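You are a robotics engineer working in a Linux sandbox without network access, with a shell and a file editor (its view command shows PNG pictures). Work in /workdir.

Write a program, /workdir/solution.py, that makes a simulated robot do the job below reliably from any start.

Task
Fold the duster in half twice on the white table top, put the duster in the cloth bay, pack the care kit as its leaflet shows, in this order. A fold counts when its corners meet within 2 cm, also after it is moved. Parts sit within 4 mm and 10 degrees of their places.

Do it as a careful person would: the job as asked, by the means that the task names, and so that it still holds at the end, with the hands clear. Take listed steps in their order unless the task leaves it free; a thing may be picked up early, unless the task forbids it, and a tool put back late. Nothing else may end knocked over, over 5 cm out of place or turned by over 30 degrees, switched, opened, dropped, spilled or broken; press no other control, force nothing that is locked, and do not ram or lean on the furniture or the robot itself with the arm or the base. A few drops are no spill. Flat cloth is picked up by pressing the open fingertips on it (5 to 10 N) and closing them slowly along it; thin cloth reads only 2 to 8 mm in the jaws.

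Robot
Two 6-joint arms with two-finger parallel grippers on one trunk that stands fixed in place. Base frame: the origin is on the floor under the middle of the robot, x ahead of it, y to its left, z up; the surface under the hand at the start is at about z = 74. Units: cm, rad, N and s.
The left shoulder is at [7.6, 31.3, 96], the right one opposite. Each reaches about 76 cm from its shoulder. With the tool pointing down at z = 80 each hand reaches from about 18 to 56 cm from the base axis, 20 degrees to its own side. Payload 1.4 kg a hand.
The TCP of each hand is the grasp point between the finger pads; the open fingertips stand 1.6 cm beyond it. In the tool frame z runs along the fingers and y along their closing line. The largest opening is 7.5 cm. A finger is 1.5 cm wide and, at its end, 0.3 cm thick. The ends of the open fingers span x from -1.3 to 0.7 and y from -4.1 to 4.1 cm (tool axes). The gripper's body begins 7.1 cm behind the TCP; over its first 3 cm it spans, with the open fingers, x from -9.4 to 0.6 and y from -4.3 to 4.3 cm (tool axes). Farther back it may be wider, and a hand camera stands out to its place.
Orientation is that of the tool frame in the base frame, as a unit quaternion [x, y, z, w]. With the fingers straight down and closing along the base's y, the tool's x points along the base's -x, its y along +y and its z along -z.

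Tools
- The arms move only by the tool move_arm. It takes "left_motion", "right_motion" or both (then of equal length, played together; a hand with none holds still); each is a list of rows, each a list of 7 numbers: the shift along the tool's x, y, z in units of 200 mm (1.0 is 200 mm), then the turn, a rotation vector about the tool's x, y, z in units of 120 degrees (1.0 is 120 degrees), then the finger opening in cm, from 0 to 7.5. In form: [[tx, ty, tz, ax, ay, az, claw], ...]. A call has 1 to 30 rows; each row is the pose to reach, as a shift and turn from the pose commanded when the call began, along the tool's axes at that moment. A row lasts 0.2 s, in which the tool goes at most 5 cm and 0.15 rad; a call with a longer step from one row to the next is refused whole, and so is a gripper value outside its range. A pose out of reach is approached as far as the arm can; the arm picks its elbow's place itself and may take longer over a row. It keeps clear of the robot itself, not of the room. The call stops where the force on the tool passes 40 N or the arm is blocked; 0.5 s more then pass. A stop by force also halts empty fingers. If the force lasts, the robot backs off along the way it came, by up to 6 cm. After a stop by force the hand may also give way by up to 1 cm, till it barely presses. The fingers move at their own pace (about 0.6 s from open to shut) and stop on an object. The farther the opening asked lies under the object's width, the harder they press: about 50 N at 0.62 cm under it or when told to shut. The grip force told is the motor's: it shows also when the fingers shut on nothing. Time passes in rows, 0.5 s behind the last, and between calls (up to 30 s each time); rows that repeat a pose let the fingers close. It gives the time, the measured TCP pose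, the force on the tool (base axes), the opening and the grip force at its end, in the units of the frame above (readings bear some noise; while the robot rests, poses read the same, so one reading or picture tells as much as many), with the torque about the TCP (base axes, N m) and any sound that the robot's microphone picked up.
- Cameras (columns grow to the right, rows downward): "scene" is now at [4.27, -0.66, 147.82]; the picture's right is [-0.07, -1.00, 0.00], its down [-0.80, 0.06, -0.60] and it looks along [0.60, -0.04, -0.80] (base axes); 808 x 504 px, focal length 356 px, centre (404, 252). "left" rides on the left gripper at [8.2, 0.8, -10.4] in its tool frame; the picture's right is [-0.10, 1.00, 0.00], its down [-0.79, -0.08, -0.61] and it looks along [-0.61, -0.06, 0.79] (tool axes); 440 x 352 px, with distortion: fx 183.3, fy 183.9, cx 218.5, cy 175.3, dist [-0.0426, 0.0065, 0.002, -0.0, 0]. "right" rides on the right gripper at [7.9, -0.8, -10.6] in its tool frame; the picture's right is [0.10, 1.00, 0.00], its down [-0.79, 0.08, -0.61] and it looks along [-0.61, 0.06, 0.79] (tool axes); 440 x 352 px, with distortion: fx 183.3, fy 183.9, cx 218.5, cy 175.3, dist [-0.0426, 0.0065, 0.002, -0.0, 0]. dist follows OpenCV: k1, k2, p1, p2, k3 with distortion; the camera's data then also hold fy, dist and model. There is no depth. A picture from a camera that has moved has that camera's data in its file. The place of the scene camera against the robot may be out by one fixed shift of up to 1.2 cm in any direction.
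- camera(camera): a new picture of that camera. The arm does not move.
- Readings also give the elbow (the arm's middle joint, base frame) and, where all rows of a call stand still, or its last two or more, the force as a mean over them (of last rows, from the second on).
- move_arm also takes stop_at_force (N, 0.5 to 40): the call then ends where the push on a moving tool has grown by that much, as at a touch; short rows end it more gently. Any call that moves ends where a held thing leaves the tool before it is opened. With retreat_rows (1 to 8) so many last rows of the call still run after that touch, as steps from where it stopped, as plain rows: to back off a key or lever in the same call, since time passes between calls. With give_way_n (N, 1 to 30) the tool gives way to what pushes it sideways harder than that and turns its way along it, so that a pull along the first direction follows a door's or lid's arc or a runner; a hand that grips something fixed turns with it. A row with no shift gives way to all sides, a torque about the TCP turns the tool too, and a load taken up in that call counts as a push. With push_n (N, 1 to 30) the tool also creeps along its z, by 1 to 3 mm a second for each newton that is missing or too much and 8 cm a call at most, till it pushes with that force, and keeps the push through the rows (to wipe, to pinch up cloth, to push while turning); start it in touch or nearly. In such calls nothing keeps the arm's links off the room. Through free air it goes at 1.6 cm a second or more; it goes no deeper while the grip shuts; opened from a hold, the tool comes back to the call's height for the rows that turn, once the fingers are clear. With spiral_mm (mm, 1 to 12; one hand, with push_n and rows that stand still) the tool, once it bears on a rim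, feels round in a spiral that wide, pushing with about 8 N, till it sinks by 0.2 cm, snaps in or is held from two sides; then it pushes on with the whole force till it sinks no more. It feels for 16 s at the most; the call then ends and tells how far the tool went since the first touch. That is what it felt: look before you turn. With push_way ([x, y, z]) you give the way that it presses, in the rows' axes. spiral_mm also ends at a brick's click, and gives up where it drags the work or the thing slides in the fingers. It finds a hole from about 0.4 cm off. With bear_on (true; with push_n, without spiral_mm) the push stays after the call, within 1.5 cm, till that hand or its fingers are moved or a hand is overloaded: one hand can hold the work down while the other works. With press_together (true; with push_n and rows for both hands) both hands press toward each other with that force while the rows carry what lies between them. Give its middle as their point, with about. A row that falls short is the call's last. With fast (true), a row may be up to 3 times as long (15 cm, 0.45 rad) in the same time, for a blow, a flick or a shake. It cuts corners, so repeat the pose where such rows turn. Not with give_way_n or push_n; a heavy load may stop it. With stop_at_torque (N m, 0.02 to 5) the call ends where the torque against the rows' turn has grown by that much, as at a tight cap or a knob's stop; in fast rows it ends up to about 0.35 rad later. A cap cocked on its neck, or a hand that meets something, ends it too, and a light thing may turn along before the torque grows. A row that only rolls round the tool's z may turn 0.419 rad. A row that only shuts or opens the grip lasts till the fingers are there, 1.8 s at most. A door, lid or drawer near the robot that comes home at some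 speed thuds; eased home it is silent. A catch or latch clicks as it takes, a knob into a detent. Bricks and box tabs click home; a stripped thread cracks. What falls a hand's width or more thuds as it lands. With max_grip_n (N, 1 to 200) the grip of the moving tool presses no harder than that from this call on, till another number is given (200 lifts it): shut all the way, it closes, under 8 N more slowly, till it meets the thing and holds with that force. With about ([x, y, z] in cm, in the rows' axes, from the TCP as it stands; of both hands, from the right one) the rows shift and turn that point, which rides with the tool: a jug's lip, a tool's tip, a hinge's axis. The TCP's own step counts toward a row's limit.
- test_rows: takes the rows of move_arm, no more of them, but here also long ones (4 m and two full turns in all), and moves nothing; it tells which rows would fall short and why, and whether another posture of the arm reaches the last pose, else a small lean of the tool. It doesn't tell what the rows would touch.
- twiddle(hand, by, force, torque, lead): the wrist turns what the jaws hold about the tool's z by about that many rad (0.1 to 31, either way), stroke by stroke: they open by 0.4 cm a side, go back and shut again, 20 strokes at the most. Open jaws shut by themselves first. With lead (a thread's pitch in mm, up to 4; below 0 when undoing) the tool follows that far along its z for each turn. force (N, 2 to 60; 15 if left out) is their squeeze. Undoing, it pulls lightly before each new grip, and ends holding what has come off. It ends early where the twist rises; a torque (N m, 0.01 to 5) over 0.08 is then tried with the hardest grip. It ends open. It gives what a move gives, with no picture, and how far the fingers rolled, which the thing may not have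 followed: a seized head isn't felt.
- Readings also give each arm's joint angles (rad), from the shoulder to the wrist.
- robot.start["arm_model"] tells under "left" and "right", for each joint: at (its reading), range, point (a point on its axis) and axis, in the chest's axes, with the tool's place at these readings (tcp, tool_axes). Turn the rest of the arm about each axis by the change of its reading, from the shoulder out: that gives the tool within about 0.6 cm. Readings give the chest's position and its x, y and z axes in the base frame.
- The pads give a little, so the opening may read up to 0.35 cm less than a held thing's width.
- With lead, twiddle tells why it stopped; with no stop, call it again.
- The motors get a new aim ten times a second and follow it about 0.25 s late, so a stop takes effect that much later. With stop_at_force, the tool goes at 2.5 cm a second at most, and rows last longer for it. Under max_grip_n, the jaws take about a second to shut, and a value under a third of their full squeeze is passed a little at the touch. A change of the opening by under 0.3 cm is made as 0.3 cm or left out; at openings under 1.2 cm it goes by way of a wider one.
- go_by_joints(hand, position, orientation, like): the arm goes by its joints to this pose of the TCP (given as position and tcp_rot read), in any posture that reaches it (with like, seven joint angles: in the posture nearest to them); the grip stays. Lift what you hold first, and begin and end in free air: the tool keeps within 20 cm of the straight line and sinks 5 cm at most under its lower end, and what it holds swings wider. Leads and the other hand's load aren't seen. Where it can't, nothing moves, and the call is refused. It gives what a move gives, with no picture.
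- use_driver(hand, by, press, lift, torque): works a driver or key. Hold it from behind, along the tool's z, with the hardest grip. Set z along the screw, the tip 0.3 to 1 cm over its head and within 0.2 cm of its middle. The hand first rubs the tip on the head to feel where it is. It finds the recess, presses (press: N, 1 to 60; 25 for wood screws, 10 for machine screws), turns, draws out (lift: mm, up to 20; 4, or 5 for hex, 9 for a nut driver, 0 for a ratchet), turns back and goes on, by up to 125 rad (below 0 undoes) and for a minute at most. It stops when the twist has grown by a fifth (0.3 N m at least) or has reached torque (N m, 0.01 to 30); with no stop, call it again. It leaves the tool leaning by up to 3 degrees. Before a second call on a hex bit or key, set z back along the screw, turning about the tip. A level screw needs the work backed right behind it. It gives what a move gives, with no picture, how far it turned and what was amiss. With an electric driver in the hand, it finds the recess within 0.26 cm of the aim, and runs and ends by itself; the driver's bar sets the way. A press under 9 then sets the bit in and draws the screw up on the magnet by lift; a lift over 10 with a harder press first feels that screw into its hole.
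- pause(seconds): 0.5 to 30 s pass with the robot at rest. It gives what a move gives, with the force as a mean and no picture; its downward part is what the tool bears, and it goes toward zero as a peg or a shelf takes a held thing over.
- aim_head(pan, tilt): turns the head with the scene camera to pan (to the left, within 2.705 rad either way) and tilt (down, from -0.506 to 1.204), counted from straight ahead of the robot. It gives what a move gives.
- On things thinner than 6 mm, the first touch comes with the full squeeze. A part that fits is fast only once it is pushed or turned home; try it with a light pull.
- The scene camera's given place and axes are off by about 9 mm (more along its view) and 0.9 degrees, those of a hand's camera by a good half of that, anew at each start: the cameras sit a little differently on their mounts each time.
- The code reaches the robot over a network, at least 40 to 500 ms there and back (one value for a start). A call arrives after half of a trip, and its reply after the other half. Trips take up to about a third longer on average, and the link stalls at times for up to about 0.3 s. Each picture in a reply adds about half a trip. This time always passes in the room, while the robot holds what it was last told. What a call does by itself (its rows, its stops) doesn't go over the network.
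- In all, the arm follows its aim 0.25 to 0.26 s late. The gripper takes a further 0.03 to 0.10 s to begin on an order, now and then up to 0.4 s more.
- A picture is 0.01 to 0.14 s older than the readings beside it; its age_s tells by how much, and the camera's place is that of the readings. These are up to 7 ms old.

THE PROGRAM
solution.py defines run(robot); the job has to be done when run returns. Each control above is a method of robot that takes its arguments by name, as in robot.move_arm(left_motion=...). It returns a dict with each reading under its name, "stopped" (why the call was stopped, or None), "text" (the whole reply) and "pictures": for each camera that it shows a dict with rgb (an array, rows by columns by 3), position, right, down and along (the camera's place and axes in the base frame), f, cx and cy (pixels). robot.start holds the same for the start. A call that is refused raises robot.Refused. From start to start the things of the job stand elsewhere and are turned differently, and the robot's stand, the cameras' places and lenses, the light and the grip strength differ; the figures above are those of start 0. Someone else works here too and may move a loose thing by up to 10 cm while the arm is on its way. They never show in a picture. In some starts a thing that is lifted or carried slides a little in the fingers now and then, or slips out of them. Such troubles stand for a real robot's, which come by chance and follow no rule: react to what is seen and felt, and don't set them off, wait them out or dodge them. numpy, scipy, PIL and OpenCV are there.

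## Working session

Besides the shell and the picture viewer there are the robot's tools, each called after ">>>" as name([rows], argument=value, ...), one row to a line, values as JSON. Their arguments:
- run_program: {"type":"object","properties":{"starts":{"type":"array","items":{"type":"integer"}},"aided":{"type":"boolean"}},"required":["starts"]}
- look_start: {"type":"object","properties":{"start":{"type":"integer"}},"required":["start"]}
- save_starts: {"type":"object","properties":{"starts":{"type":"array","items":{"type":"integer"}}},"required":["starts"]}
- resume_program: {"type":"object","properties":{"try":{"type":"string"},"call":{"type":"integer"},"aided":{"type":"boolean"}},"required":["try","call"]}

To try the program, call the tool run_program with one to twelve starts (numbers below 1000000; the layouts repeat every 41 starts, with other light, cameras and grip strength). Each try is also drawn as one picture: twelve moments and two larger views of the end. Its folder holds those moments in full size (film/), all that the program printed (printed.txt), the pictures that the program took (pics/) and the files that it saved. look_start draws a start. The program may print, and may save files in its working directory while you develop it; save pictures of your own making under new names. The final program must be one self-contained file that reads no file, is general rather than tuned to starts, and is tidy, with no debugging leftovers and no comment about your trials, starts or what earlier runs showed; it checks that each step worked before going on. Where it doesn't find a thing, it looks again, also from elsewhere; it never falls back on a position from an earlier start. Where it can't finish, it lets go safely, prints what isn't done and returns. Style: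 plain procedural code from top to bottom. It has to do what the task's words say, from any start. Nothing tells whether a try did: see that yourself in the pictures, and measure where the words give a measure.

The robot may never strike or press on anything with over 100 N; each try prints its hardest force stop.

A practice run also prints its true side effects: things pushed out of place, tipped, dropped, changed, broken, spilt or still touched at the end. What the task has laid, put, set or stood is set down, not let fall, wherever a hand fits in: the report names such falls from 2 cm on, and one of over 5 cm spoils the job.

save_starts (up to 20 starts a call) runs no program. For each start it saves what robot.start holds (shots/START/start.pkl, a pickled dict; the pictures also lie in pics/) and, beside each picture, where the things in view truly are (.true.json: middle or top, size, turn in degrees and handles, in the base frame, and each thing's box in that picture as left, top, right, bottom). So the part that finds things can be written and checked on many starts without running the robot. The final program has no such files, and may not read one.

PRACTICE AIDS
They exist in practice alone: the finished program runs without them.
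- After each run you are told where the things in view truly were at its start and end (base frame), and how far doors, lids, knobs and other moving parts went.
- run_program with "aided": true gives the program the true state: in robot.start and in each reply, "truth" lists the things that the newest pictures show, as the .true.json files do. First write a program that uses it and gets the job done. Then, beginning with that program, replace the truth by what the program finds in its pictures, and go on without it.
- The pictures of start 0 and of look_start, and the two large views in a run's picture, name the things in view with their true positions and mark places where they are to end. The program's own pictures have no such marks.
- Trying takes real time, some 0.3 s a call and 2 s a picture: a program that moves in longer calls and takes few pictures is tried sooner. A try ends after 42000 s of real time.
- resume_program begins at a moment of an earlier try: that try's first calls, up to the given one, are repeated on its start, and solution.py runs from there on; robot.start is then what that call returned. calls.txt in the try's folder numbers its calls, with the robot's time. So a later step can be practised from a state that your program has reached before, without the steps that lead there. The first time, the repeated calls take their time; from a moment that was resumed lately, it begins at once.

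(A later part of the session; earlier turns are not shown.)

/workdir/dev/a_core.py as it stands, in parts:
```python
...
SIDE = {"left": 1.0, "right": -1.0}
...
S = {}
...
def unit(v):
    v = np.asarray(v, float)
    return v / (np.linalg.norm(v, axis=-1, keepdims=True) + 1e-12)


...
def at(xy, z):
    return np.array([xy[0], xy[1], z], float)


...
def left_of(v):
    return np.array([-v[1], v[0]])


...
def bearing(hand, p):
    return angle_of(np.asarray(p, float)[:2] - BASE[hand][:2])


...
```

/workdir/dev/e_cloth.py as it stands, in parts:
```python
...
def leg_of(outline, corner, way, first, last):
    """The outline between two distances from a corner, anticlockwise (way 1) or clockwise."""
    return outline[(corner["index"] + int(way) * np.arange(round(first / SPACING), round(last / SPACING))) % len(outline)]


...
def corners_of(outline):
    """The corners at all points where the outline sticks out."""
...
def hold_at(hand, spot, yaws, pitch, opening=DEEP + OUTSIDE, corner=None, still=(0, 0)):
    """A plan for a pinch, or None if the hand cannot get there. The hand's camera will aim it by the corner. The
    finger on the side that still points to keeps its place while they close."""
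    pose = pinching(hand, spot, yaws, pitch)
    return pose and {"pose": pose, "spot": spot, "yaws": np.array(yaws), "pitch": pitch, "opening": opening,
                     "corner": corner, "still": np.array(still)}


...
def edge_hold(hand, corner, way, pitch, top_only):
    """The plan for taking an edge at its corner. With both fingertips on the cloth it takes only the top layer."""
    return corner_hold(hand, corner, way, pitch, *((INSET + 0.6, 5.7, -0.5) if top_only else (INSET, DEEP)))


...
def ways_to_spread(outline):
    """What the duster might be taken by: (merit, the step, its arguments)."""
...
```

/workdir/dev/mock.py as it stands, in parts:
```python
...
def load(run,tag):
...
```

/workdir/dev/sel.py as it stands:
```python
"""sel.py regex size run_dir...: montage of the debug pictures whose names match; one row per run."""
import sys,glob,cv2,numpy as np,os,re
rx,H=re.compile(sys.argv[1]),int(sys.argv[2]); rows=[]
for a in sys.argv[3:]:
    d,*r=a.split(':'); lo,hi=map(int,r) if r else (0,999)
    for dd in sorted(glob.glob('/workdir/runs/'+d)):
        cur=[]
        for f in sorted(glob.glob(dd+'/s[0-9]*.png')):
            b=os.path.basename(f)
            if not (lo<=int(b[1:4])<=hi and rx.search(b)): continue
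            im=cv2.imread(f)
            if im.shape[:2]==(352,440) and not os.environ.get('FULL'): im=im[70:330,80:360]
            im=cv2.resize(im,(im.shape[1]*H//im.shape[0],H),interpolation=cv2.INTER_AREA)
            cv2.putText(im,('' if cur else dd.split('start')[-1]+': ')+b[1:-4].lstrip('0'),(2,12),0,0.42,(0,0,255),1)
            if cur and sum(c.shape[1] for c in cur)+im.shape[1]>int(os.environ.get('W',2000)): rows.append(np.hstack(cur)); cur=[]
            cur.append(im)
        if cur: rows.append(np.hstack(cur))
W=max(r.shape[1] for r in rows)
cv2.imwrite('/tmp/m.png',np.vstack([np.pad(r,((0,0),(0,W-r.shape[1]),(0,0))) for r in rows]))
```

View /tmp/m.png

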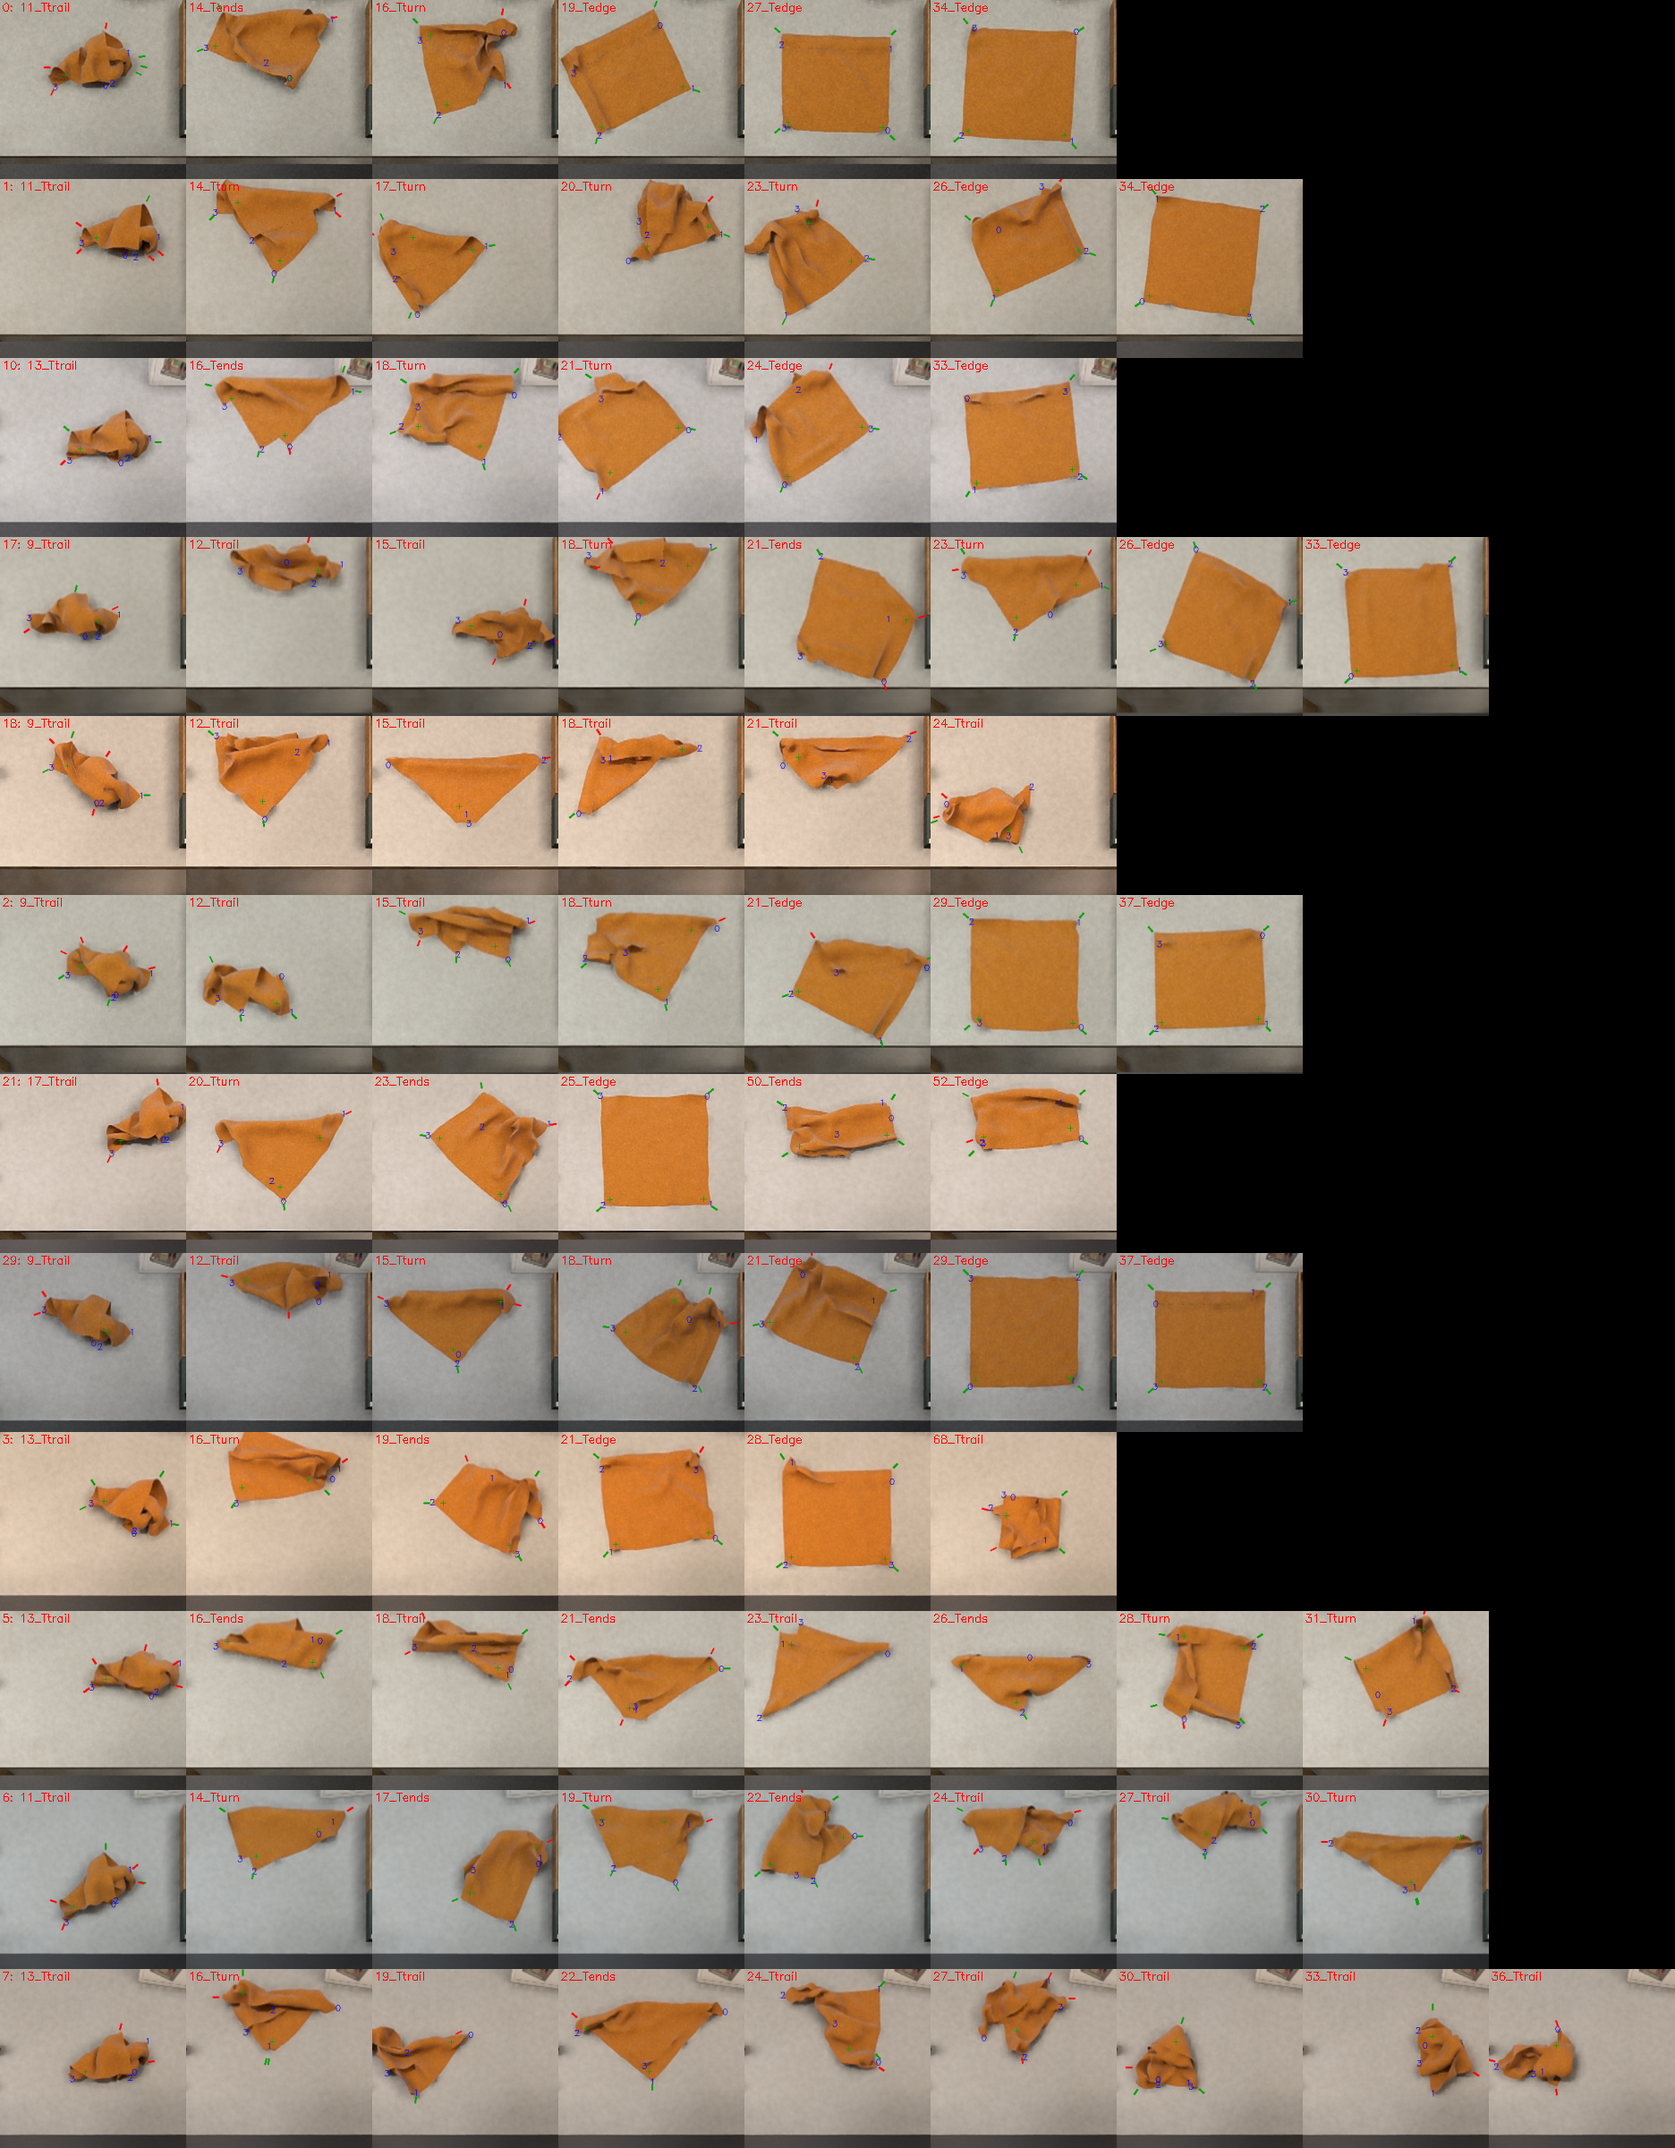

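```bash
cd /workdir/dev; cat mock.py t14.py; ls ../runs/164_start18/*.pkl ../runs/164_start5/*.pkl ../runs/164_start7/*.pkl | tr '\n' ' '; grep -h "body" ../runs/164_start{6,29}/log.txt | cut -c1-260; grep -h -B6 "EDGE" ../runs/164_start29/log.txt | head -0; grep -hE "  edge |corner (left|right)" ../runs/164_start29/log.txt | sed -n 1,22p | cut -c1-200; grep -h "zone" ../runs/164_start{18,5,6,7}/log.txt
```

```text
"""Ideal arms without cloth, to run code paths offline. usage: from mock import *; M=load(run,tag)"""
import os,pickle,glob,importlib.util,numpy as np,math,sys
from scipy.spatial.transform import Rotation
def load(run,tag):
    os.makedirs('/tmp/mock',exist_ok=True); os.chdir('/tmp/mock')
    spec=importlib.util.spec_from_file_location('sol','/workdir/solution.py'); M=importlib.util.module_from_spec(spec); spec.loader.exec_module(M)
    import builtins; M.print=builtins.print
    S=M.S; S.update(pickle.load(open(f'/workdir/runs/{run}/state_{tag}.pkl','rb')))
    class Robot:
        class Refused(Exception): pass
        def __init__(s): s.pose=dict(S['sent']); s.gap={h:7.5 for h in M.SIDE}; s.t=0; s.low=9
        def reply(s,text=''):
            r={'time':s.t,'stopped':None,'text':text}
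            for h,(p,R) in s.pose.items():
                r.update({h+'_position':p,h+'_tcp_rot':Rotation.from_matrix(R).as_quat(),h+'_finger_gap':max(s.gap[h],0.2),h+'_ft_force':[0,0,7.],h+'_wrist_torque':[0,0,0.],h+'_gripper_force':0})
            return r
        def move_arm(s,**k):
            for h in M.SIDE:
                rows=k.get(h+'_motion')
                if not rows: continue
                assert len(rows)<=30
                p0=s.pose[h]; last=p0
                for i,r in enumerate(rows):
                    p=M.chain(p0,(np.array(r[:3])*20,M.rot(np.array(r[3:6])*math.radians(120))))
                    assert M.norm(p[0]-last[0])<=(15 if k.get('fast') else 5) and M.norm(M.rotvec(last[1].T@p[1]))<=0.15,(h,i,M.norm(p[0]-last[0]),M.norm(M.rotvec(last[1].T@p[1])))
                    q=M.joints_for(h,*p); m=np.minimum(q-M.LOW,M.HIGH-q)
                    if m.min()<0: print('LIMIT',h,p[0].round(1),m.round(2),[f.name for f in __import__('traceback').extract_stack()][-6:-2])
                    last=p
                s.pose[h]=last; s.gap[h]=rows[-1][6]; n=len(rows)
            s.t+=0.2*n+0.8
            return s.reply()
        def test_rows(s,**k): return s.reply()
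        def pause(s,seconds): return s.reply()
    S['robot']=Robot(); M.note(S['robot'].reply())
    V={h:pickle.load(open(glob.glob(f'/workdir/runs/081_start19/v*_one{h}.pkl')[0],'rb'))['view'] for h in M.SIDE}
    def picture(name):
        if name=='scene': return dict(V['left'],name='scene')
        return dict(V[name],pose=M.chain(S['pose'][name],S['fix'][name]['mount']),tool=S['pose'][name],gap=M.gap(name))
    M.picture=picture
    M.corner_in=lambda view,corner,reach,z=0:dict(corner,blunt=False)
    return M
def outline_of(M,middle,angle,length,width):
    c=np.array([[1,1],[-1,1],[-1,-1],[1,-1],[1,1]])*[length/2,width/2]@M.rot([0,0,angle])[:2,:2].T+middle
    return np.vstack([np.linspace(a,b,round(M.norm(b-a)/0.25),endpoint=False) for a,b in zip(c,c[1:])])
from mock import *
M=load('128_start14','half'); S=M.S; M.print=lambda *a:None
M.top=lambda *a,**k:None; M.mark=lambda t:None
S.update({'dice': np.random.default_rng(0), 'folds': 0, 'chance': 0.0, 'last step': '', 'trailing': S['zone']})
z=S['zone']; M.tr=lambda:([[0,0,74],[1,0,74],[0,1,74],[0,0,74.2]],1,1)
def step(*a):
    M.withdraw(); t=S['robot'].t; r=M.work_on_duster(outline_of(M,*a),0); print(a[1:],r,S['last step'],S['folds'],round(S['robot'].t-t))
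M.see_cloth=lambda tag='':outline_of(M,z+[12,0],1.4,30,10)
step(z+[14,0],1.5,20,10)
step(z+[18,0],0.8,22,22)
step(z+[12,0],1.57,29,20)
step(z+[16,0],1.57,29,28.8)
step(np.array([36,0.5]),1.57,29,14.5)
step(z+[21,1],0,29,14.5)
step(np.array([36,0.5]),0,14.6,14.5)
step(M.placed(np.array([M.BAY_X,0,0]),S['caddy'])[:2],0,14.6,14.5)
S['folds']=1; S['askew']=True
step(np.array([36,0.5]),1.57,29,14.5)
../runs/164_start18/o008.pkl ../runs/164_start18/o011.pkl ../runs/164_start18/o014.pkl ../runs/164_start18/o017.pkl ../runs/164_start18/o020.pkl ../runs/164_start18/o023.pkl ../runs/164_start18/o026.pkl ../runs/164_start5/o012.pkl ../runs/164_start5/o015.pkl ../runs/164_start5/o017.pkl ../runs/164_start5/o020.pkl ../runs/164_start5/o022.pkl ../runs/164_start5/o025.pkl ../runs/164_start5/o027.pkl ../runs/164_start5/o030.pkl ../runs/164_start5/o033.pkl ../runs/164_start7/o012.pkl ../runs/164_start7/o015.pkl ../runs/164_start7/o018.pkl ../runs/164_start7/o021.pkl ../runs/164_start7/o023.pkl ../runs/164_start7/o026.pkl ../runs/164_start7/o029.pkl ../runs/164_start7/o032.pkl ../runs/164_start7/o035.pkl ../runs/164_start7/o038.pkl  295.8    PLAY None ["left hand out of reach, approached as far as the arm can: row 17 (row 17: the arm would meet the robot's body; short by 0.8 cm and 0.0 rad)"]
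 296.8    PLAY None ["left hand out of reach, approached as far as the arm can: row 1 (row 1: the arm would meet the robot's body; short by 1.4 cm and 0.017 rad)"]
 297.7    PLAY None ["left hand out of reach, approached as far as the arm can: row 1 (row 1: the arm would meet the robot's body; short by 1.6 cm and 0.017 rad)"]
 298.7    PLAY None ["left hand out of reach, approached as far as the arm can: row 1 (row 1: the arm would meet the robot's body; short by 1.6 cm and 0.017 rad)"]
 673.4    PLAY None ["left hand out of reach, approached as far as the arm can: row 17 (row 17: the arm would meet the robot's body; short by 0.7 cm and 0.0 rad)"]
 674.3    PLAY None ["left hand out of reach, approached as far as the arm can: row 1 (row 1: the arm would meet the robot's body; short by 1.5 cm and 0.017 rad)"]
 675.3    PLAY None ["left hand out of reach, approached as far as the arm can: row 1 (row 1: the arm would meet the robot's body; short by 1.6 cm and 0.017 rad)"]
 676.3    PLAY None ["left hand out of reach, approached as far as the arm can: row 1 (row 1: the arm would meet the robot's body; short by 1.7 cm and 0.017 rad)"]
 346.9    PLAY None ["left hand out of reach, approached as far as the arm can: row 17 (row 17: the arm would meet the robot's body; short by 1.0 cm and 0.0 rad)"]
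 347.8    PLAY None ["left hand out of reach, approached as far as the arm can: row 1 (row 1: the arm would meet the robot's body; short by 1.7 cm and 0.0 rad)"]
 348.6    PLAY None ["left hand out of reach, approached as far as the arm can: row 1 (row 1: the arm would meet the robot's body; short by 1.4 cm and 0.0 rad)"]
 349.4    PLAY None ["left hand out of reach, approached as far as the arm can: row 1 (row 1: the arm would meet the robot's body; short by 1.5 cm and 0.0 rad)"]
 319.8 corner left 0.82 [33.45  6.69] [-0.4 -0.2] 0.00 (2, array([0.2, 0.3])) 
 369.5 corner left 0.81 [42.97 14.96] [-0.2  0.3] 0.00 (3, array([-0. , -0.3])) 
 422.7 corner left 0.80 [44.08 24.55] [-0.5  0.6] 0.00 (3, array([ 0.3, -0.2])) 
 422.7 corner right 0.80 [33.13 -0.89] [-0.5  0.1] 0.00 (2, array([-0.2, -0. ])) 
 438.5    edge 28.16 span 25.50 False 0.2 0.21
 452.0 corner left 0.73 [55.07 18.69] [1.6 0.4] 0.05 (3, array([-0.5, -0.3])) 
 452.0 corner right 0.78 [ 55.07 -10.11] [1.4 0.2] 0.00 (2, array([-0.1, -0.1])) 
 461.5 corner left 0.60 [56.67 19.09] [ 0.5 -0.4] -0.05 (3, array([-1. ,  0.1])) 
 461.5 corner right 0.81 [56.47 -9.91] [0.4 0.1] 0.00 (2, array([-0.5, -0.2])) 
 483.0 corner left 0.81 [27.3  18.82] [-0.2  0. ] -0.06 (0, array([0.1, 0.1])) 
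 483.0 corner right 0.62 [28.  -9.6] [-0.3 -0.2] 0.05 (1, array([1.1, 1.2])) BLUNT
 499.0    edge 28.62 span 25.82 False 0.19 0.18
 511.9 corner left 0.67 [54.79 19.03] [-1.8  0.4] 0.03 (0, array([-3.6, -0.4])) 
 511.9 corner right 0.76 [54.79 -9.77] [-2.  -0.1] 0.03 (1, array([-0.4,  2.3])) 
 521.6 corner left 0.67 [52.99 19.43] [-0.5 -0.3] 0.00 (0, array([-3.2, -0.1])) 
 521.6 corner right 0.72 [52.79 -9.87] [0.2 0. ] 0.00 (1, array([-0.9,  2.4])) 
 543.3 corner left 0.82 [27.27 19.01] [-0.3  0.1] 0.00 (3, array([0.1, 0. ])) 
 543.3 corner right 0.82 [ 27.06 -10.01] [-0.3 -0.1] 0.00 (2, array([ 0.1, -0.1])) 
 559.2    edge 29.23 span 26.71 True 0.2 0.21
 571.6 corner left 0.80 [43.   18.88] [-0.7  0.8] -0.03 (0, array([ 0.1, -0.3])) 
 571.6 corner right 0.77 [43.   -9.92] [0.1 0.6] 0.05 (1, array([-0.5,  0.4])) BLUNT
 574.5 corner left 0.80 [42.3  19.68] [-0.2  0.2] 0.00 (0, array([ 0.4, -0.4])) 
  45.3 zone [33.3 -0.8] [66.3 -2.3]
 121.0 zone left with []
  47.0 zone [25.  -1.5] [ 56.27 -11.52]
 170.4 zone left with []
  48.4 zone [25.   -0.11] [51.51 -1.61]
 189.3 zone left with []
  40.2 zone [25.  -1.5] [45.91 -6.89]
 213.2 zone left with []
```

```bash
cd /workdir/dev; cat > t15.py <<'E'
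from mock import *
M=load('164_start29','edge29'); S=M.S; P=print; M.print=lambda *a:None
for st,n,zone,tab in ((18,11,(33.3,-.8),(66.3,-2.3)),(18,14,(33.3,-.8),(66.3,-2.3)),(18,26,(33.3,-.8),(66.3,-2.3)),(5,20,(25,-1.5),(56.3,-11.5)),(5,22,(25,-1.5),(56.3,-11.5)),(7,21,(25,-1.5),(45.9,-6.9)),(10,15,(25,-1.5),(45.9,-6.9)),(17,20,(25,-1.5),(56,-6.9)),(6,13,(25,0),(51.5,-1.6)),(6,29,(25,0),(51.5,-1.6))):
    o=pickle.load(open(f'/workdir/runs/164_start{st}/o{n:03d}.pkl','rb'))[0]
    S['zone']=np.array(zone,float); S['table']=np.array(tab); S['trailing']=S['zone']; S['parts']={}
    S['caddy']=(M.at(S['table']+[-12.9,-32.5],74),np.eye(3))
    P('==',st,n,[(c['tip'].round(0).tolist(),round(c['flaw'],1)) for c in M.corners_of(o)])
    for m,step,a in sorted(M.ways_to_spread(o),key=lambda w:-w[0])[:5]:
        t=''
        if step is M.by_corner:
            corner,way=a; leg=M.leg_of(o,corner,way,0,26)
            near,far=sorted(M.SIDE,key=lambda hand:M.SIDE[hand]*(leg[81]-corner['tip'])[1])
            t=(near,way,bool(M.edge_hold(near,corner,way,0.3,True)),[(leg[k].round(0).tolist(),bool(M.hold_at(far,s,M.bearing(far,s)+np.array([0,.5,-.5,1,-1]),0.0))) for k in (81,73,65) for s in [leg[k]+3*way*M.left_of(M.unit(leg[k+8]-leg[k-8]))]])
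        P('  %.1f'%m,step.__name__,[x['tip'].round(0).tolist() for x in a if isinstance(x,dict) and 'tip' in x],t)
E
PYTHONPATH=.:$PYTHONPATH python3 t15.py; grep -n -B12 -m1 body ../runs/164_start6/log.txt | cut -c1-200 | grep -v bear
```

```text
== 18 11 [([66.0, -14.0], 3.6), ([67.0, -5.0], 9.0), ([66.0, 12.0], 3.2), ([66.0, 16.0], 0.8), ([44.0, 4.0], 0.3)]
  30.7 by_corner [[44.0, 4.0]] ('left', 1, True, [([59.0, -9.0], True), ([57.0, -9.0], True), ([56.0, -7.0], True)])
  22.6 by_ends [[66.0, 16.0], [44.0, 4.0]] 
  22.5 by_ends [[44.0, 4.0], [66.0, -14.0]] 
  18.2 by_corner [[66.0, 16.0]] ('left', -1, True, [([66.0, -3.0], False), ([66.0, -1.0], False), ([66.0, 1.0], False)])
  14.7 by_ends [[66.0, 16.0], [66.0, -14.0]] 
== 18 14 [([60.0, -21.0], 1.3), ([60.0, 20.0], 1.7), ([43.0, 2.0], 1.5), ([43.0, -4.0], 1.6)]
  18.9 by_ends [[43.0, 2.0], [60.0, -21.0]] 
  18.0 by_ends [[60.0, 20.0], [43.0, -4.0]] 
  15.0 by_ends [[60.0, 20.0], [43.0, 2.0]] 
  15.0 by_ends [[43.0, -4.0], [60.0, -21.0]] 
  13.8 by_ends [[60.0, 20.0], [60.0, -21.0]] 
== 18 26 [([61.0, -19.0], 0.9), ([62.0, -13.0], 9.0), ([59.0, 18.0], 1.3), ([39.0, -0.0], 0.2), ([55.0, -18.0], 1.8)]
  34.7 by_corner [[39.0, -0.0]] ('right', -1, True, [([53.0, 14.0], True), ([51.0, 13.0], True), ([50.0, 12.0], True)])
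  32.8 by_corner [[39.0, -0.0]] ('left', 1, True, [([52.0, -15.0], True), ([51.0, -14.0], True), ([49.0, -12.0], True)])
  25.7 by_ends [[39.0, -0.0], [61.0, -19.0]] 
  24.4 by_ends [[59.0, 18.0], [39.0, -0.0]] 
  21.1 by_ends [[39.0, -0.0], [55.0, -18.0]] 
== 5 20 [([48.0, -20.0], 0.9), ([51.0, -17.0], 1.4), ([49.0, 19.0], 1.3), ([45.0, 20.0], 1.5), ([35.0, 6.0], 1.5), ([34.0, 0.0], 1.8)]
  21.8 by_corner [[48.0, -20.0]] ('right', -1, True, [([37.0, -3.0], True), ([38.0, -5.0], True), ([39.0, -6.0], True)])
  21.0 by_ends [[35.0, 6.0], [48.0, -20.0]] 
  19.9 by_corner [[48.0, -20.0]] ('right', 1, True, [([51.0, -1.0], True), ([51.0, -3.0], True), ([51.0, -5.0], True)])
  17.9 by_ends [[45.0, 20.0], [48.0, -20.0]] 
  17.9 by_ends [[35.0, 6.0], [51.0, -17.0]] 
== 5 22 [([53.0, -15.0], 9.0), ([59.0, 9.0], 2.2), ([57.0, 14.0], 0.4), ([35.0, 19.0], 1.9)]
  23.9 by_corner [[57.0, 14.0]] ('right', 1, False, [([38.0, 17.0], True), ([40.0, 17.0], True), ([41.0, 17.0], True)])
  18.7 by_ends [[35.0, 19.0], [53.0, -15.0]] 
  16.5 by_ends [[57.0, 14.0], [53.0, -15.0]] 
  10.4 by_point [] 
  8.8 by_point [] 
== 7 21 [([54.0, -19.0], 1.6), ([49.0, 18.0], 1.4), ([46.0, 19.0], 1.7), ([33.0, -2.0], 0.2), ([51.0, -20.0], 1.5)]
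  34.1 by_corner [[33.0, -2.0]] ('right', -1, True, [([46.0, 14.0], True), ([44.0, 12.0], True), ([43.0, 11.0], True)])
  34.0 by_corner [[33.0, -2.0]] ('left', 1, True, [([48.0, -15.0], False), ([47.0, -14.0], True), ([45.0, -12.0], True)])
  22.3 by_ends [[33.0, -2.0], [54.0, -19.0]] 
  22.1 by_ends [[49.0, 18.0], [33.0, -2.0]] 
  21.9 by_ends [[33.0, -2.0], [51.0, -20.0]] 
== 10 15 [([54.0, -21.0], 0.5), ([58.0, -18.0], 0.8), ([55.0, 16.0], 0.7), ([51.0, 14.0], 3.0), ([39.0, 4.0], 0.3), ([40.0, -4.0], 1.1)]
  27.7 by_ends [[39.0, 4.0], [54.0, -21.0]] 
  25.3 by_ends [[39.0, 4.0], [58.0, -18.0]] 
  20.9 by_ends [[55.0, 16.0], [54.0, -21.0]] 
  20.5 by_corner [[54.0, -21.0]] ('right', -1, False, [([42.0, -6.0], True), ([43.0, -7.0], True), ([44.0, -9.0], True)])
  20.0 by_ends [[55.0, 16.0], [40.0, -4.0]] 
== 17 20 [([44.0, -16.0], 1.1), ([61.0, 9.0], 0.4), ([35.0, 15.0], 1.8), ([33.0, 12.0], 9.0), ([28.0, -7.0], 1.0)]
  23.5 by_corner [[61.0, 9.0]] ('right', 1, False, [([42.0, 15.0], True), ([44.0, 14.0], True), ([45.0, 13.0], True)])
  20.9 by_ends [[35.0, 15.0], [28.0, -7.0]] 
  20.4 by_ends [[33.0, 12.0], [44.0, -16.0]] 
  20.4 by_corner [[61.0, 9.0]] ('left', -1, True, [([54.0, -9.0], True), ([55.0, -8.0], True), ([56.0, -6.0], True)])
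  19.8 by_ends [[35.0, 15.0], [44.0, -16.0]] 
== 6 13 [([57.0, -18.0], 1.0), ([57.0, 14.0], 0.4), ([45.0, 10.0], 2.9), ([42.0, 6.0], 0.7)]
  26.4 by_corner [[42.0, 6.0]] ('left', 1, True, [([50.0, -12.0], True), ([49.0, -10.0], True), ([48.0, -8.0], True)])
  22.7 by_ends [[42.0, 6.0], [57.0, -18.0]] 
  22.4 by_corner [[57.0, 14.0]] ('left', -1, True, [([58.0, -6.0], True), ([58.0, -4.0], True), ([58.0, -2.0], True)])
  19.2 by_ends [[57.0, 14.0], [57.0, -18.0]] 
  18.5 by_ends [[45.0, 10.0], [57.0, -18.0]] 
== 6 29 [([49.0, -21.0], 2.4), ([51.0, -18.0], 1.8), ([52.0, 12.0], 9.0), ([49.0, 17.0], 1.3), ([35.0, -6.0], 0.6), ([35.0, -5.0], 0.7)]
  27.8 by_corner [[35.0, -6.0]] ('right', -1, True, [([46.0, 13.0], True), ([45.0, 11.0], True), ([44.0, 9.0], True)])
  27.6 by_corner [[35.0, -5.0]] ('right', -1, True, [([45.0, 11.0], True), ([44.0, 9.0], True), ([43.0, 7.0], True)])
  25.0 by_corner [[35.0, -6.0]] ('left', 1, True, [([48.0, -18.0], True), ([47.0, -16.0], True), ([46.0, -15.0], True)])
  21.7 by_ends [[49.0, 17.0], [35.0, -6.0]] 
  21.5 by_ends [[49.0, 17.0], [35.0, -5.0]] 
58- 244.5 taut at 29.2 0.16 0.23
59- 261.8 top 13 loop ([[50.9, -11.0, 75.9], [54.1, -14.7, 74.1], [40.9, 6.4, 74.1], [44.1, 10.2, 74.2]], 0.39, 77.3) area 334 [5.2, 24.9, 5.0, 22.3, 20.1, 26.8]
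60- 261.8 top 14 turn ([[50.9, -11.0, 75.9], [54.1, -14.7, 74.1], [40.9, 6.4, 74.1], [44.1, 10.2, 74.2]], 0.39, 77.3) area 334 [5.2, 24.9, 5.0, 22.3, 20.1, 26.8]
61- 261.8 TURN left 1
62- 269.0 corner left 0.75 [41.6   6.46] [-0.3 -0.4] 0.00 (2, array([-0.1,  0.6])) 
67- 280.9    PLAY stopped in row 13 (left hand): the held thing left the tool; the commanded pose is now the measured one []
68- 286.5    pinch left [45.02  5.61] open 5.2 down [-0.11 -0.07  0.12] got [ 1.41 -0.95  0.19] gap 0.2 (2, [-1.0, 1.7, 0.9])
69- 286.5    pinch right [ 52.41 -10.43] open 5.2 down [0.17 0.09 0.53] got [1.79 1.04 0.53] gap 0.41 (0, [-0.8, -0.3, 1.2])
70: 295.8    PLAY None ["left hand out of reach, approached as far as the arm can: row 17 (row 17: the arm would meet the robot's body; short by 0.8 cm and 0.0 rad)"]
```

```bash
cd /workdir/runs; for s in 0 1 2 3 10 17 21 29; do echo == $s; grep -v bear 164_start$s/log.txt | grep -B7 -A10 -m1 " FAR " | grep -vE "pat lev|CHK" | cut -c8-215; done
```

```text
== 0
corner left 0.82 [26.72 16.45] [0.2 0.4] 0.00 (2, array([-0.3, -0.3])) 
corner right 0.82 [ 25.19 -12.55] [-0.4 -0.3] 0.00 (1, array([ 0.3, -0.2])) 
   pinch left [28.18 15.23] open 5.2 down [-0.02  0.15 -0.06] got [ 1.95 -0.13 -0.01] gap 0.2 (2, [-0.1, 1.0, -0.1])
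   pinch right [ 26.29 -11.45] open 5.2 down [-0.04 -0.19 -0.  ] got [ 1.92 -0.27  0.02] gap 0.2 (1, [0.1, -1.2, -0.2])
   edge 29.78 span 27.34 True 0.2 0.2
corner left 0.75 [43.  14.9] [-0.2  0.2] -0.03 (3, array([-0.2, -0.7])) BLUNT
corner right 0.81 [ 43.  -13.9] [-0.5 -0.6] 0.00 (0, array([0.4, 0.6])) 
FAR [ 0.3 29.6] 29.60152023123137 ([[42.5, -14.0, 74.1], [33.7, -14.5, 80.3], [33.1, 15.2, 80.4], [42.2, 14.3, 75.0]], 0.55, 82.2)
corner left 0.72 [42.8 15.1] [-0.2 -0.2] 0.00 (3, array([ 0.1, -0.5])) 
corner right 0.83 [ 42.5 -14.5] [ 0.  -0.2] 0.00 (0, array([0.4, 0.8])) 
DOWN left tip-far [-2.24 -1.08] [[-0.3, 0.9, -0.2], [2.7, 0.2, -0.3]]
DOWN right tip-far [-2.35  1.  ] [[3.6, -0.6, -1.3], [0.3, -1.1, -0.1]]
LAID (-0.5 -0.0 1.2) (0.1 -0.4 1.0)
corner left 0.55 [42.6 14.9] [0. 0.] 0.00 (2, array([ 0.4, -0.5])) 
corner right 0.55 [ 42.5 -14.7] [0. 0.] 0.00 (0, array([1.2, 0.3])) 
== 1
corner left 0.80 [30.37 16.42] [-0.3  0. ] 0.00 (0, array([0.1, 0.2])) 
corner right 0.81 [ 26.15 -11.8 ] [-0.3 -0.2] 0.00 (3, array([ 0.1, -0. ])) 
   pinch left [31.22 14.73] open 5.2 down [-0.06  0.02  0.22] got [ 2.01 -0.39  0.23] gap 0.2 (0, [0.3, 1.7, -0.4])
   pinch right [ 27.45 -10.72] open 5.2 down [-0.12 -0.17  0.05] got [ 2.02 -0.25  0.08] gap 0.2 (3, [-0.2, -1.0, -0.2])
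   edge 28.74 span 26.11 True 0.2 0.2
corner left 0.76 [43.  14.9] [-1.   0.3] 0.03 (1, array([-0.1, -0.3])) BLUNT
corner right 0.79 [ 43.  -13.9] [-1.2 -0.2] -0.03 (2, array([ 0.1, -0. ])) 
FAR [ 0.2 29.3] 29.300682585905747 ([[33.5, 15.6, 80.2], [41.5, 15.0, 75.6], [41.5, -14.0, 74.1], [33.3, -13.8, 80.5]], 0.5, 82.2)
corner left 0.78 [42.  15.2] [-0.7 -0.2] -0.06 (1, array([ 0.6, -0.1])) 
corner right 0.82 [ 41.8 -14.1] [-0.1  0. ] 0.00 (2, array([ 0.2, -0. ])) 
DOWN left tip-far [-1.87 -1.27] [[0.1, 1.6, -0.6], [2.6, 1.0, 0.0]]
DOWN right tip-far [-2.3   1.34] [[2.6, -1.5, -1.6], [0.0, -1.0, -0.2]]
LAID (-0.3 0.4 0.7) (0.4 0.4 1.5)
corner left 0.56 [41.3 15. ] [1.8 0.5] 0.06 (0, array([-0.8, -0.2])) 
corner right 0.55 [ 41.7 -14.1] [0. 0.] 0.00 (2, array([ 0.3, -0.1])) 
== 2
corner left 0.82 [30.47 12.83] [-0.2  0.3] 0.00 (2, array([ 0. , -0.3])) 
corner right 0.78 [ 31.53 -16.  ] [-0.5 -0.3] 0.00 (1, array([ 0.5, -0.4])) 
   pinch left [31.68 11.64] open 5.2 down [-0.1   0.1   0.01] got [ 2.04 -0.    0.07] gap 0.2 (2, [-0.1, 0.9, -0.3])
   pinch right [ 32.46 -14.83] open 5.2 down [-0.06 -0.05 -0.16] got [ 2.06  0.02 -0.13] gap 0.22 (1, [0.0, -1.2, 0.9])
   edge 29.44 span 27.00 True 0.2 0.22
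corner left 0.65 [43.  14.9] [-0.4 -0.1] -0.05 (3, array([-1.3, -1.7])) BLUNT
corner right 0.76 [ 43.  -13.9] [-0.4 -0.4] 0.03 (0, array([-0.3, -0.2])) 
FAR [ 0.  29.1] 29.1 ([[42.3, -14.2, 74.8], [34.1, -13.9, 81.2], [33.8, 15.3, 80.3], [41.3, 13.4, 75.8]], 0.53, 82.2)
corner left 0.55 [42.6 14.8] [0. 0.] 0.00 (3, array([-1.3, -1.8])) BLUNT
corner right 0.75 [ 42.6 -14.3] [-0.5  0.5] 0.18 (0, array([ 0.2, -0.7])) 
DOWN left tip-far [-2.56 -0.7 ] [[0.1, 0.9, -0.4], [1.4, -1.0, 0.2]]
DOWN right tip-far [-1.75  0.59] [[2.1, -1.3, -0.6], [0.7, -1.0, 0.8]]
LAID (1.1 0.2 1.6) (-0.6 1.8 0.9)
corner left 0.55 [42.6 14.8] [0. 0.] 0.00 (3, array([-0.2, -1.3])) BLUNT
corner right 0.58 [ 42.1 -13.8] [ 1.9 -1.5] -0.24 (0, array([ 0.1, -0.2])) 
== 3
corner left 0.78 [28.28 12.68] [-1.1  0.4] 0.12 (2, array([ 0. , -0.4])) 
corner right 0.78 [ 27.48 -15.95] [-0.2  0.5] 0.00 (3, array([ 0.1, -0.5])) 
   pinch left [28.54 11.55] open 5.2 down [-0.12  0.15  0.01] got [ 2.16 -0.12  0.06] gap 0.18 (2, [-0.0, 0.9, 0.4])
   pinch right [ 28.66 -13.94] open 5.2 down [-0.14 -0.13 -0.09] got [ 2.25  0.07 -0.1 ] gap 0.22 (3, [0.0, -1.4, -0.0])
   edge 28.53 span 26.06 True 0.18 0.22
corner left 0.81 [43.  14.9] [-0.2  0.3] 0.00 (1, array([ 0.2, -1. ])) 
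corner right 0.81 [ 43.  -13.9] [-0.2 -0.9] 0.03 (0, array([0. , 0.1])) 
FAR [ 0. 30.] 30.0 ([[42.4, -14.8, 74.7], [42.6, 14.1, 74.1], [33.3, 14.4, 80.9], [33.1, -14.3, 80.4]], 0.51, 82.1)
corner left 0.82 [42.8 15.2] [ 0.  -0.1] -0.06 (1, array([ 0.2, -0.9])) 
corner right 0.82 [ 42.8 -14.8] [-0.2 -0.2] 0.00 (0, array([0.2, 0.3])) 
DOWN left tip-far [-2.2 -2. ] [[2.6, 1.3, -1.3], [0.2, 0.8, 0.3]]
DOWN right tip-far [-2.09  1.8 ] [[2.8, -1.4, -0.7], [0.1, -1.3, -0.0]]
LAID (0.9 -0.3 0.2) (0.9 0.1 0.7)
corner left 0.55 [42.8 15.1] [0. 0.] 0.00 (1, array([ 0.3, -0.7])) 
corner right 0.55 [ 42.6 -15. ] [0. 0.] 0.00 (0, array([0.7, 0.3])) 
== 10
corner left 0.81 [27.92 12.4 ] [-0.5  0.3] 0.00 (1, array([ 0.2, -0.9])) 
corner right 0.80 [ 31.94 -16.37] [-0.8 -0.2] 0.00 (2, array([0. , 0.1])) 
   pinch left [28.98 11.36] open 5.2 down [-0.11  0.16 -0.04] got [2.18 0.07 0.02] gap 0.16 (1, [-0.3, -0.7, -0.1])
   pinch right [ 32.26 -14.85] open 5.2 down [-0.09 -0.06  0.19] got [1.99 0.48 0.24] gap 0.16 (2, [0.4, -2.7, 1.1])
   edge 29.51 span 26.10 True 0.16 0.16
corner left 0.73 [43.  14.9] [-0.3 -0.5] -0.03 (0, array([-1.4, -0.4])) BLUNT
corner right 0.55 [ 43.  -13.9] [0. 0.] 0.00 (3, array([-3.3,  1. ])) 
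FAR False 0.0 ([[41.2, 14.2, 74.1], [33.4, 13.0, 80.4], [34.2, -15.1, 81.8], [39.6, -12.7, 74.1]], 0.45, 82.2)
taut at 25.7 0.16 0.16
corner left 0.55 [54.63 12.93] [0. 0.] 0.00 (1, array([-2.4, -4.6])) 
corner right 0.55 [ 54.63 -15.87] [0. 0.] 0.00 (2, array([-1.5, -0.4])) 
SMOOTH ([[28.7, 11.6, 75.4], [52.2, 8.5, 75.7], [53.1, -16.1, 77.4], [30.7, -14.4, 74.1]], 0.77, 77.5)
top 40 loop ([[28.7, 11.6, 75.4], [52.2, 8.5, 75.7], [53.1, -16.1, 77.4], [30.7, -14.4, 74.1]], 0.77, 77.5) area 682 [23.7, 24.7, 22.7, 26.1, 37.0, 31.5]
FAILED 
== 17
corner left 0.80 [28.9  16.66] [-0.4  0.5] 0.00 (0, array([ 0.3, -0.3])) 
corner right 0.82 [ 30.7 -12. ] [-0.1 -0.3] 0.00 (1, array([-0.1,  0. ])) 
   pinch left [29.92 15.67] open 5.2 down [-0.02  0.08 -0.01] got [ 1.99 -0.04  0.  ] gap 0.2 (0, [0.0, 0.9, 0.8])
   pinch right [ 31.74 -10.6 ] open 5.2 down [-0.03 -0.03 -0.02] got [1.96 0.38 0.03] gap 0.2 (1, [0.1, -1.1, -0.1])
   edge 29.54 span 26.34 True 0.2 0.2
corner left 0.78 [43.  19.2] [-0.6  0.3] -0.03 (3, array([ 0.2, -0.4])) 
corner right 0.81 [43.  -9.6] [-0.5 -0.1] 0.03 (2, array([-0.2,  0. ])) 
FAR [-0.1 29.2] 29.20017123237465 ([[33.9, 19.3, 81.2], [33.5, -9.7, 80.4], [42.1, -9.7, 74.9], [42.4, 19.1, 74.9]], 0.52, 82.1)
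corner left 0.80 [42.4 19.5] [0. 0.] 0.00 (3, array([ 0.2, -0.4])) 
corner right 0.81 [42.5 -9.7] [-0.3  0. ] 0.00 (2, array([0.1, 0. ])) 
DOWN left tip-far [-2.18 -1.1 ] [[0.8, 0.8, 0.7], [3.2, 0.8, -0.4]]
DOWN right tip-far [-2.    1.27] [[-0.0, -1.1, -0.2], [3.0, -1.3, -0.6]]
LAID (-0.6 -0.7 1.3) (6.6 -0.2 0.1)
corner left 0.55 [42.4 19.5] [0. 0.] 0.00 (3, array([ 1.2, -0.4])) 
corner right 0.55 [42.2 -9.7] [0. 0.] 0.00 (2, array([1., 0.])) 
== 21
corner left 0.81 [27.98 11.21] [0.1 1. ] 0.00 (2, array([-0.3, -0.7])) 
corner right 0.81 [ 28.15 -17.23] [0.  0.1] 0.00 (1, array([-0. , -0.3])) 
   pinch left [29.42 10.66] open 5.2 down [-0.12  0.26 -0.34] got [ 2.47 -0.4  -0.28] gap 0.21 (2, [-0.6, 0.2, 0.1])
   pinch right [ 29.43 -15.53] open 5.2 down [-0.12 -0.1   0.12] got [2.2  0.18 0.17] gap 0.19 (1, [0.0, -1.0, -0.3])
   edge 29.34 span 25.76 True 0.21 0.19
corner left 0.78 [43.  14.9] [-1.6  1.9] 0.05 (3, array([-0.2, -0.5])) 
corner right 0.78 [ 43.  -13.9] [-0.1  1.1] 0.05 (0, array([-0.1, -0.1])) 
FAR [-1.5 29.6] 29.637982387470306 ([[42.7, -13.1, 74.5], [33.8, -13.3, 80.3], [33.2, 13.5, 80.3], [41.1, 16.1, 74.4]], 0.53, 82.0)
corner left 0.82 [41.4 16.8] [0.2 0.1] 0.00 (3, array([-0.2, -0.6])) 
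corner right 0.81 [ 42.9 -12.8] [-0.3  0.3] 0.06 (0, array([ 0.2, -0.4])) 
DOWN left tip-far [-2.55 -1.85] [[-0.4, 0.1, 0.1], [3.2, 1.4, -0.8]]
DOWN right tip-far [-1.9   1.78] [[2.2, -2.1, -0.7], [0.2, -0.8, -0.4]]
LAID (-1.9 -1.6 2.0) (1.4 2.2 1.3)
corner left 0.55 [41.6 16.9] [0. 0.] 0.00 (3, array([ 0.7, -0.6])) 
corner right 0.59 [ 42.6 -12.5] [ 0.  -0.1] -0.06 (0, array([ 0.2, -0.4])) 
== 29
corner left 0.82 [27.27 19.01] [-0.3  0.1] 0.00 (3, array([0.1, 0. ])) 
corner right 0.82 [ 27.06 -10.01] [-0.3 -0.1] 0.00 (2, array([ 0.1, -0.1])) 
   pinch left [28.32 17.57] open 5.2 down [-0.03  0.11  0.09] got [ 2.04 -0.03  0.06] gap 0.2 (3, [0.1, 1.1, -0.3])
   pinch right [28.19 -8.63] open 5.2 down [-0.01 -0.07  0.19] got [ 1.8  -0.08  0.22] gap 0.21 (2, [-0.1, -1.4, -0.3])
   edge 29.23 span 26.71 True 0.2 0.21
corner left 0.80 [43.   18.88] [-0.7  0.8] -0.03 (0, array([ 0.1, -0.3])) 
corner right 0.77 [43.   -9.92] [0.1 0.6] 0.05 (1, array([-0.5,  0.4])) BLUNT
FAR [-0.8 29. ] 29.011032384249962 ([[43.0, 19.3, 74.8], [43.2, -9.0, 74.1], [34.4, -10.4, 80.3], [34.3, 19.0, 80.5]], 0.5, 82.2)
corner left 0.80 [42.3  19.68] [-0.2  0.2] 0.00 (0, array([ 0.4, -0.4])) 
corner right 0.82 [43.1  -9.32] [-0.3  0.3] 0.06 (1, array([-0.2,  0.1])) 
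DOWN left tip-far [-2.33 -0.89] [[3.5, 1.0, -0.7], [0.1, 1.0, -0.1]]
DOWN right tip-far [-2.09  0.88] [[2.9, -0.5, -1.7], [0.2, -1.3, -0.5]]
LAID (-0.2 0.0 1.1) (0.3 -0.1 0.8)
corner left 0.55 [42.1  19.88] [0. 0.] 0.00 (3, array([1. , 0.1])) 
corner right 0.55 [42.8  -9.02] [0. 0.] 0.00 (1, array([1. , 0.2])) 
```

```bash
cd /workdir/dev; W=2000 python3 sel.py '_(down|laidleft|laidright)' 250 164_start0 164_start1 164_start2 164_start17 164_start21 164_start3
```

```text
(no output)
```

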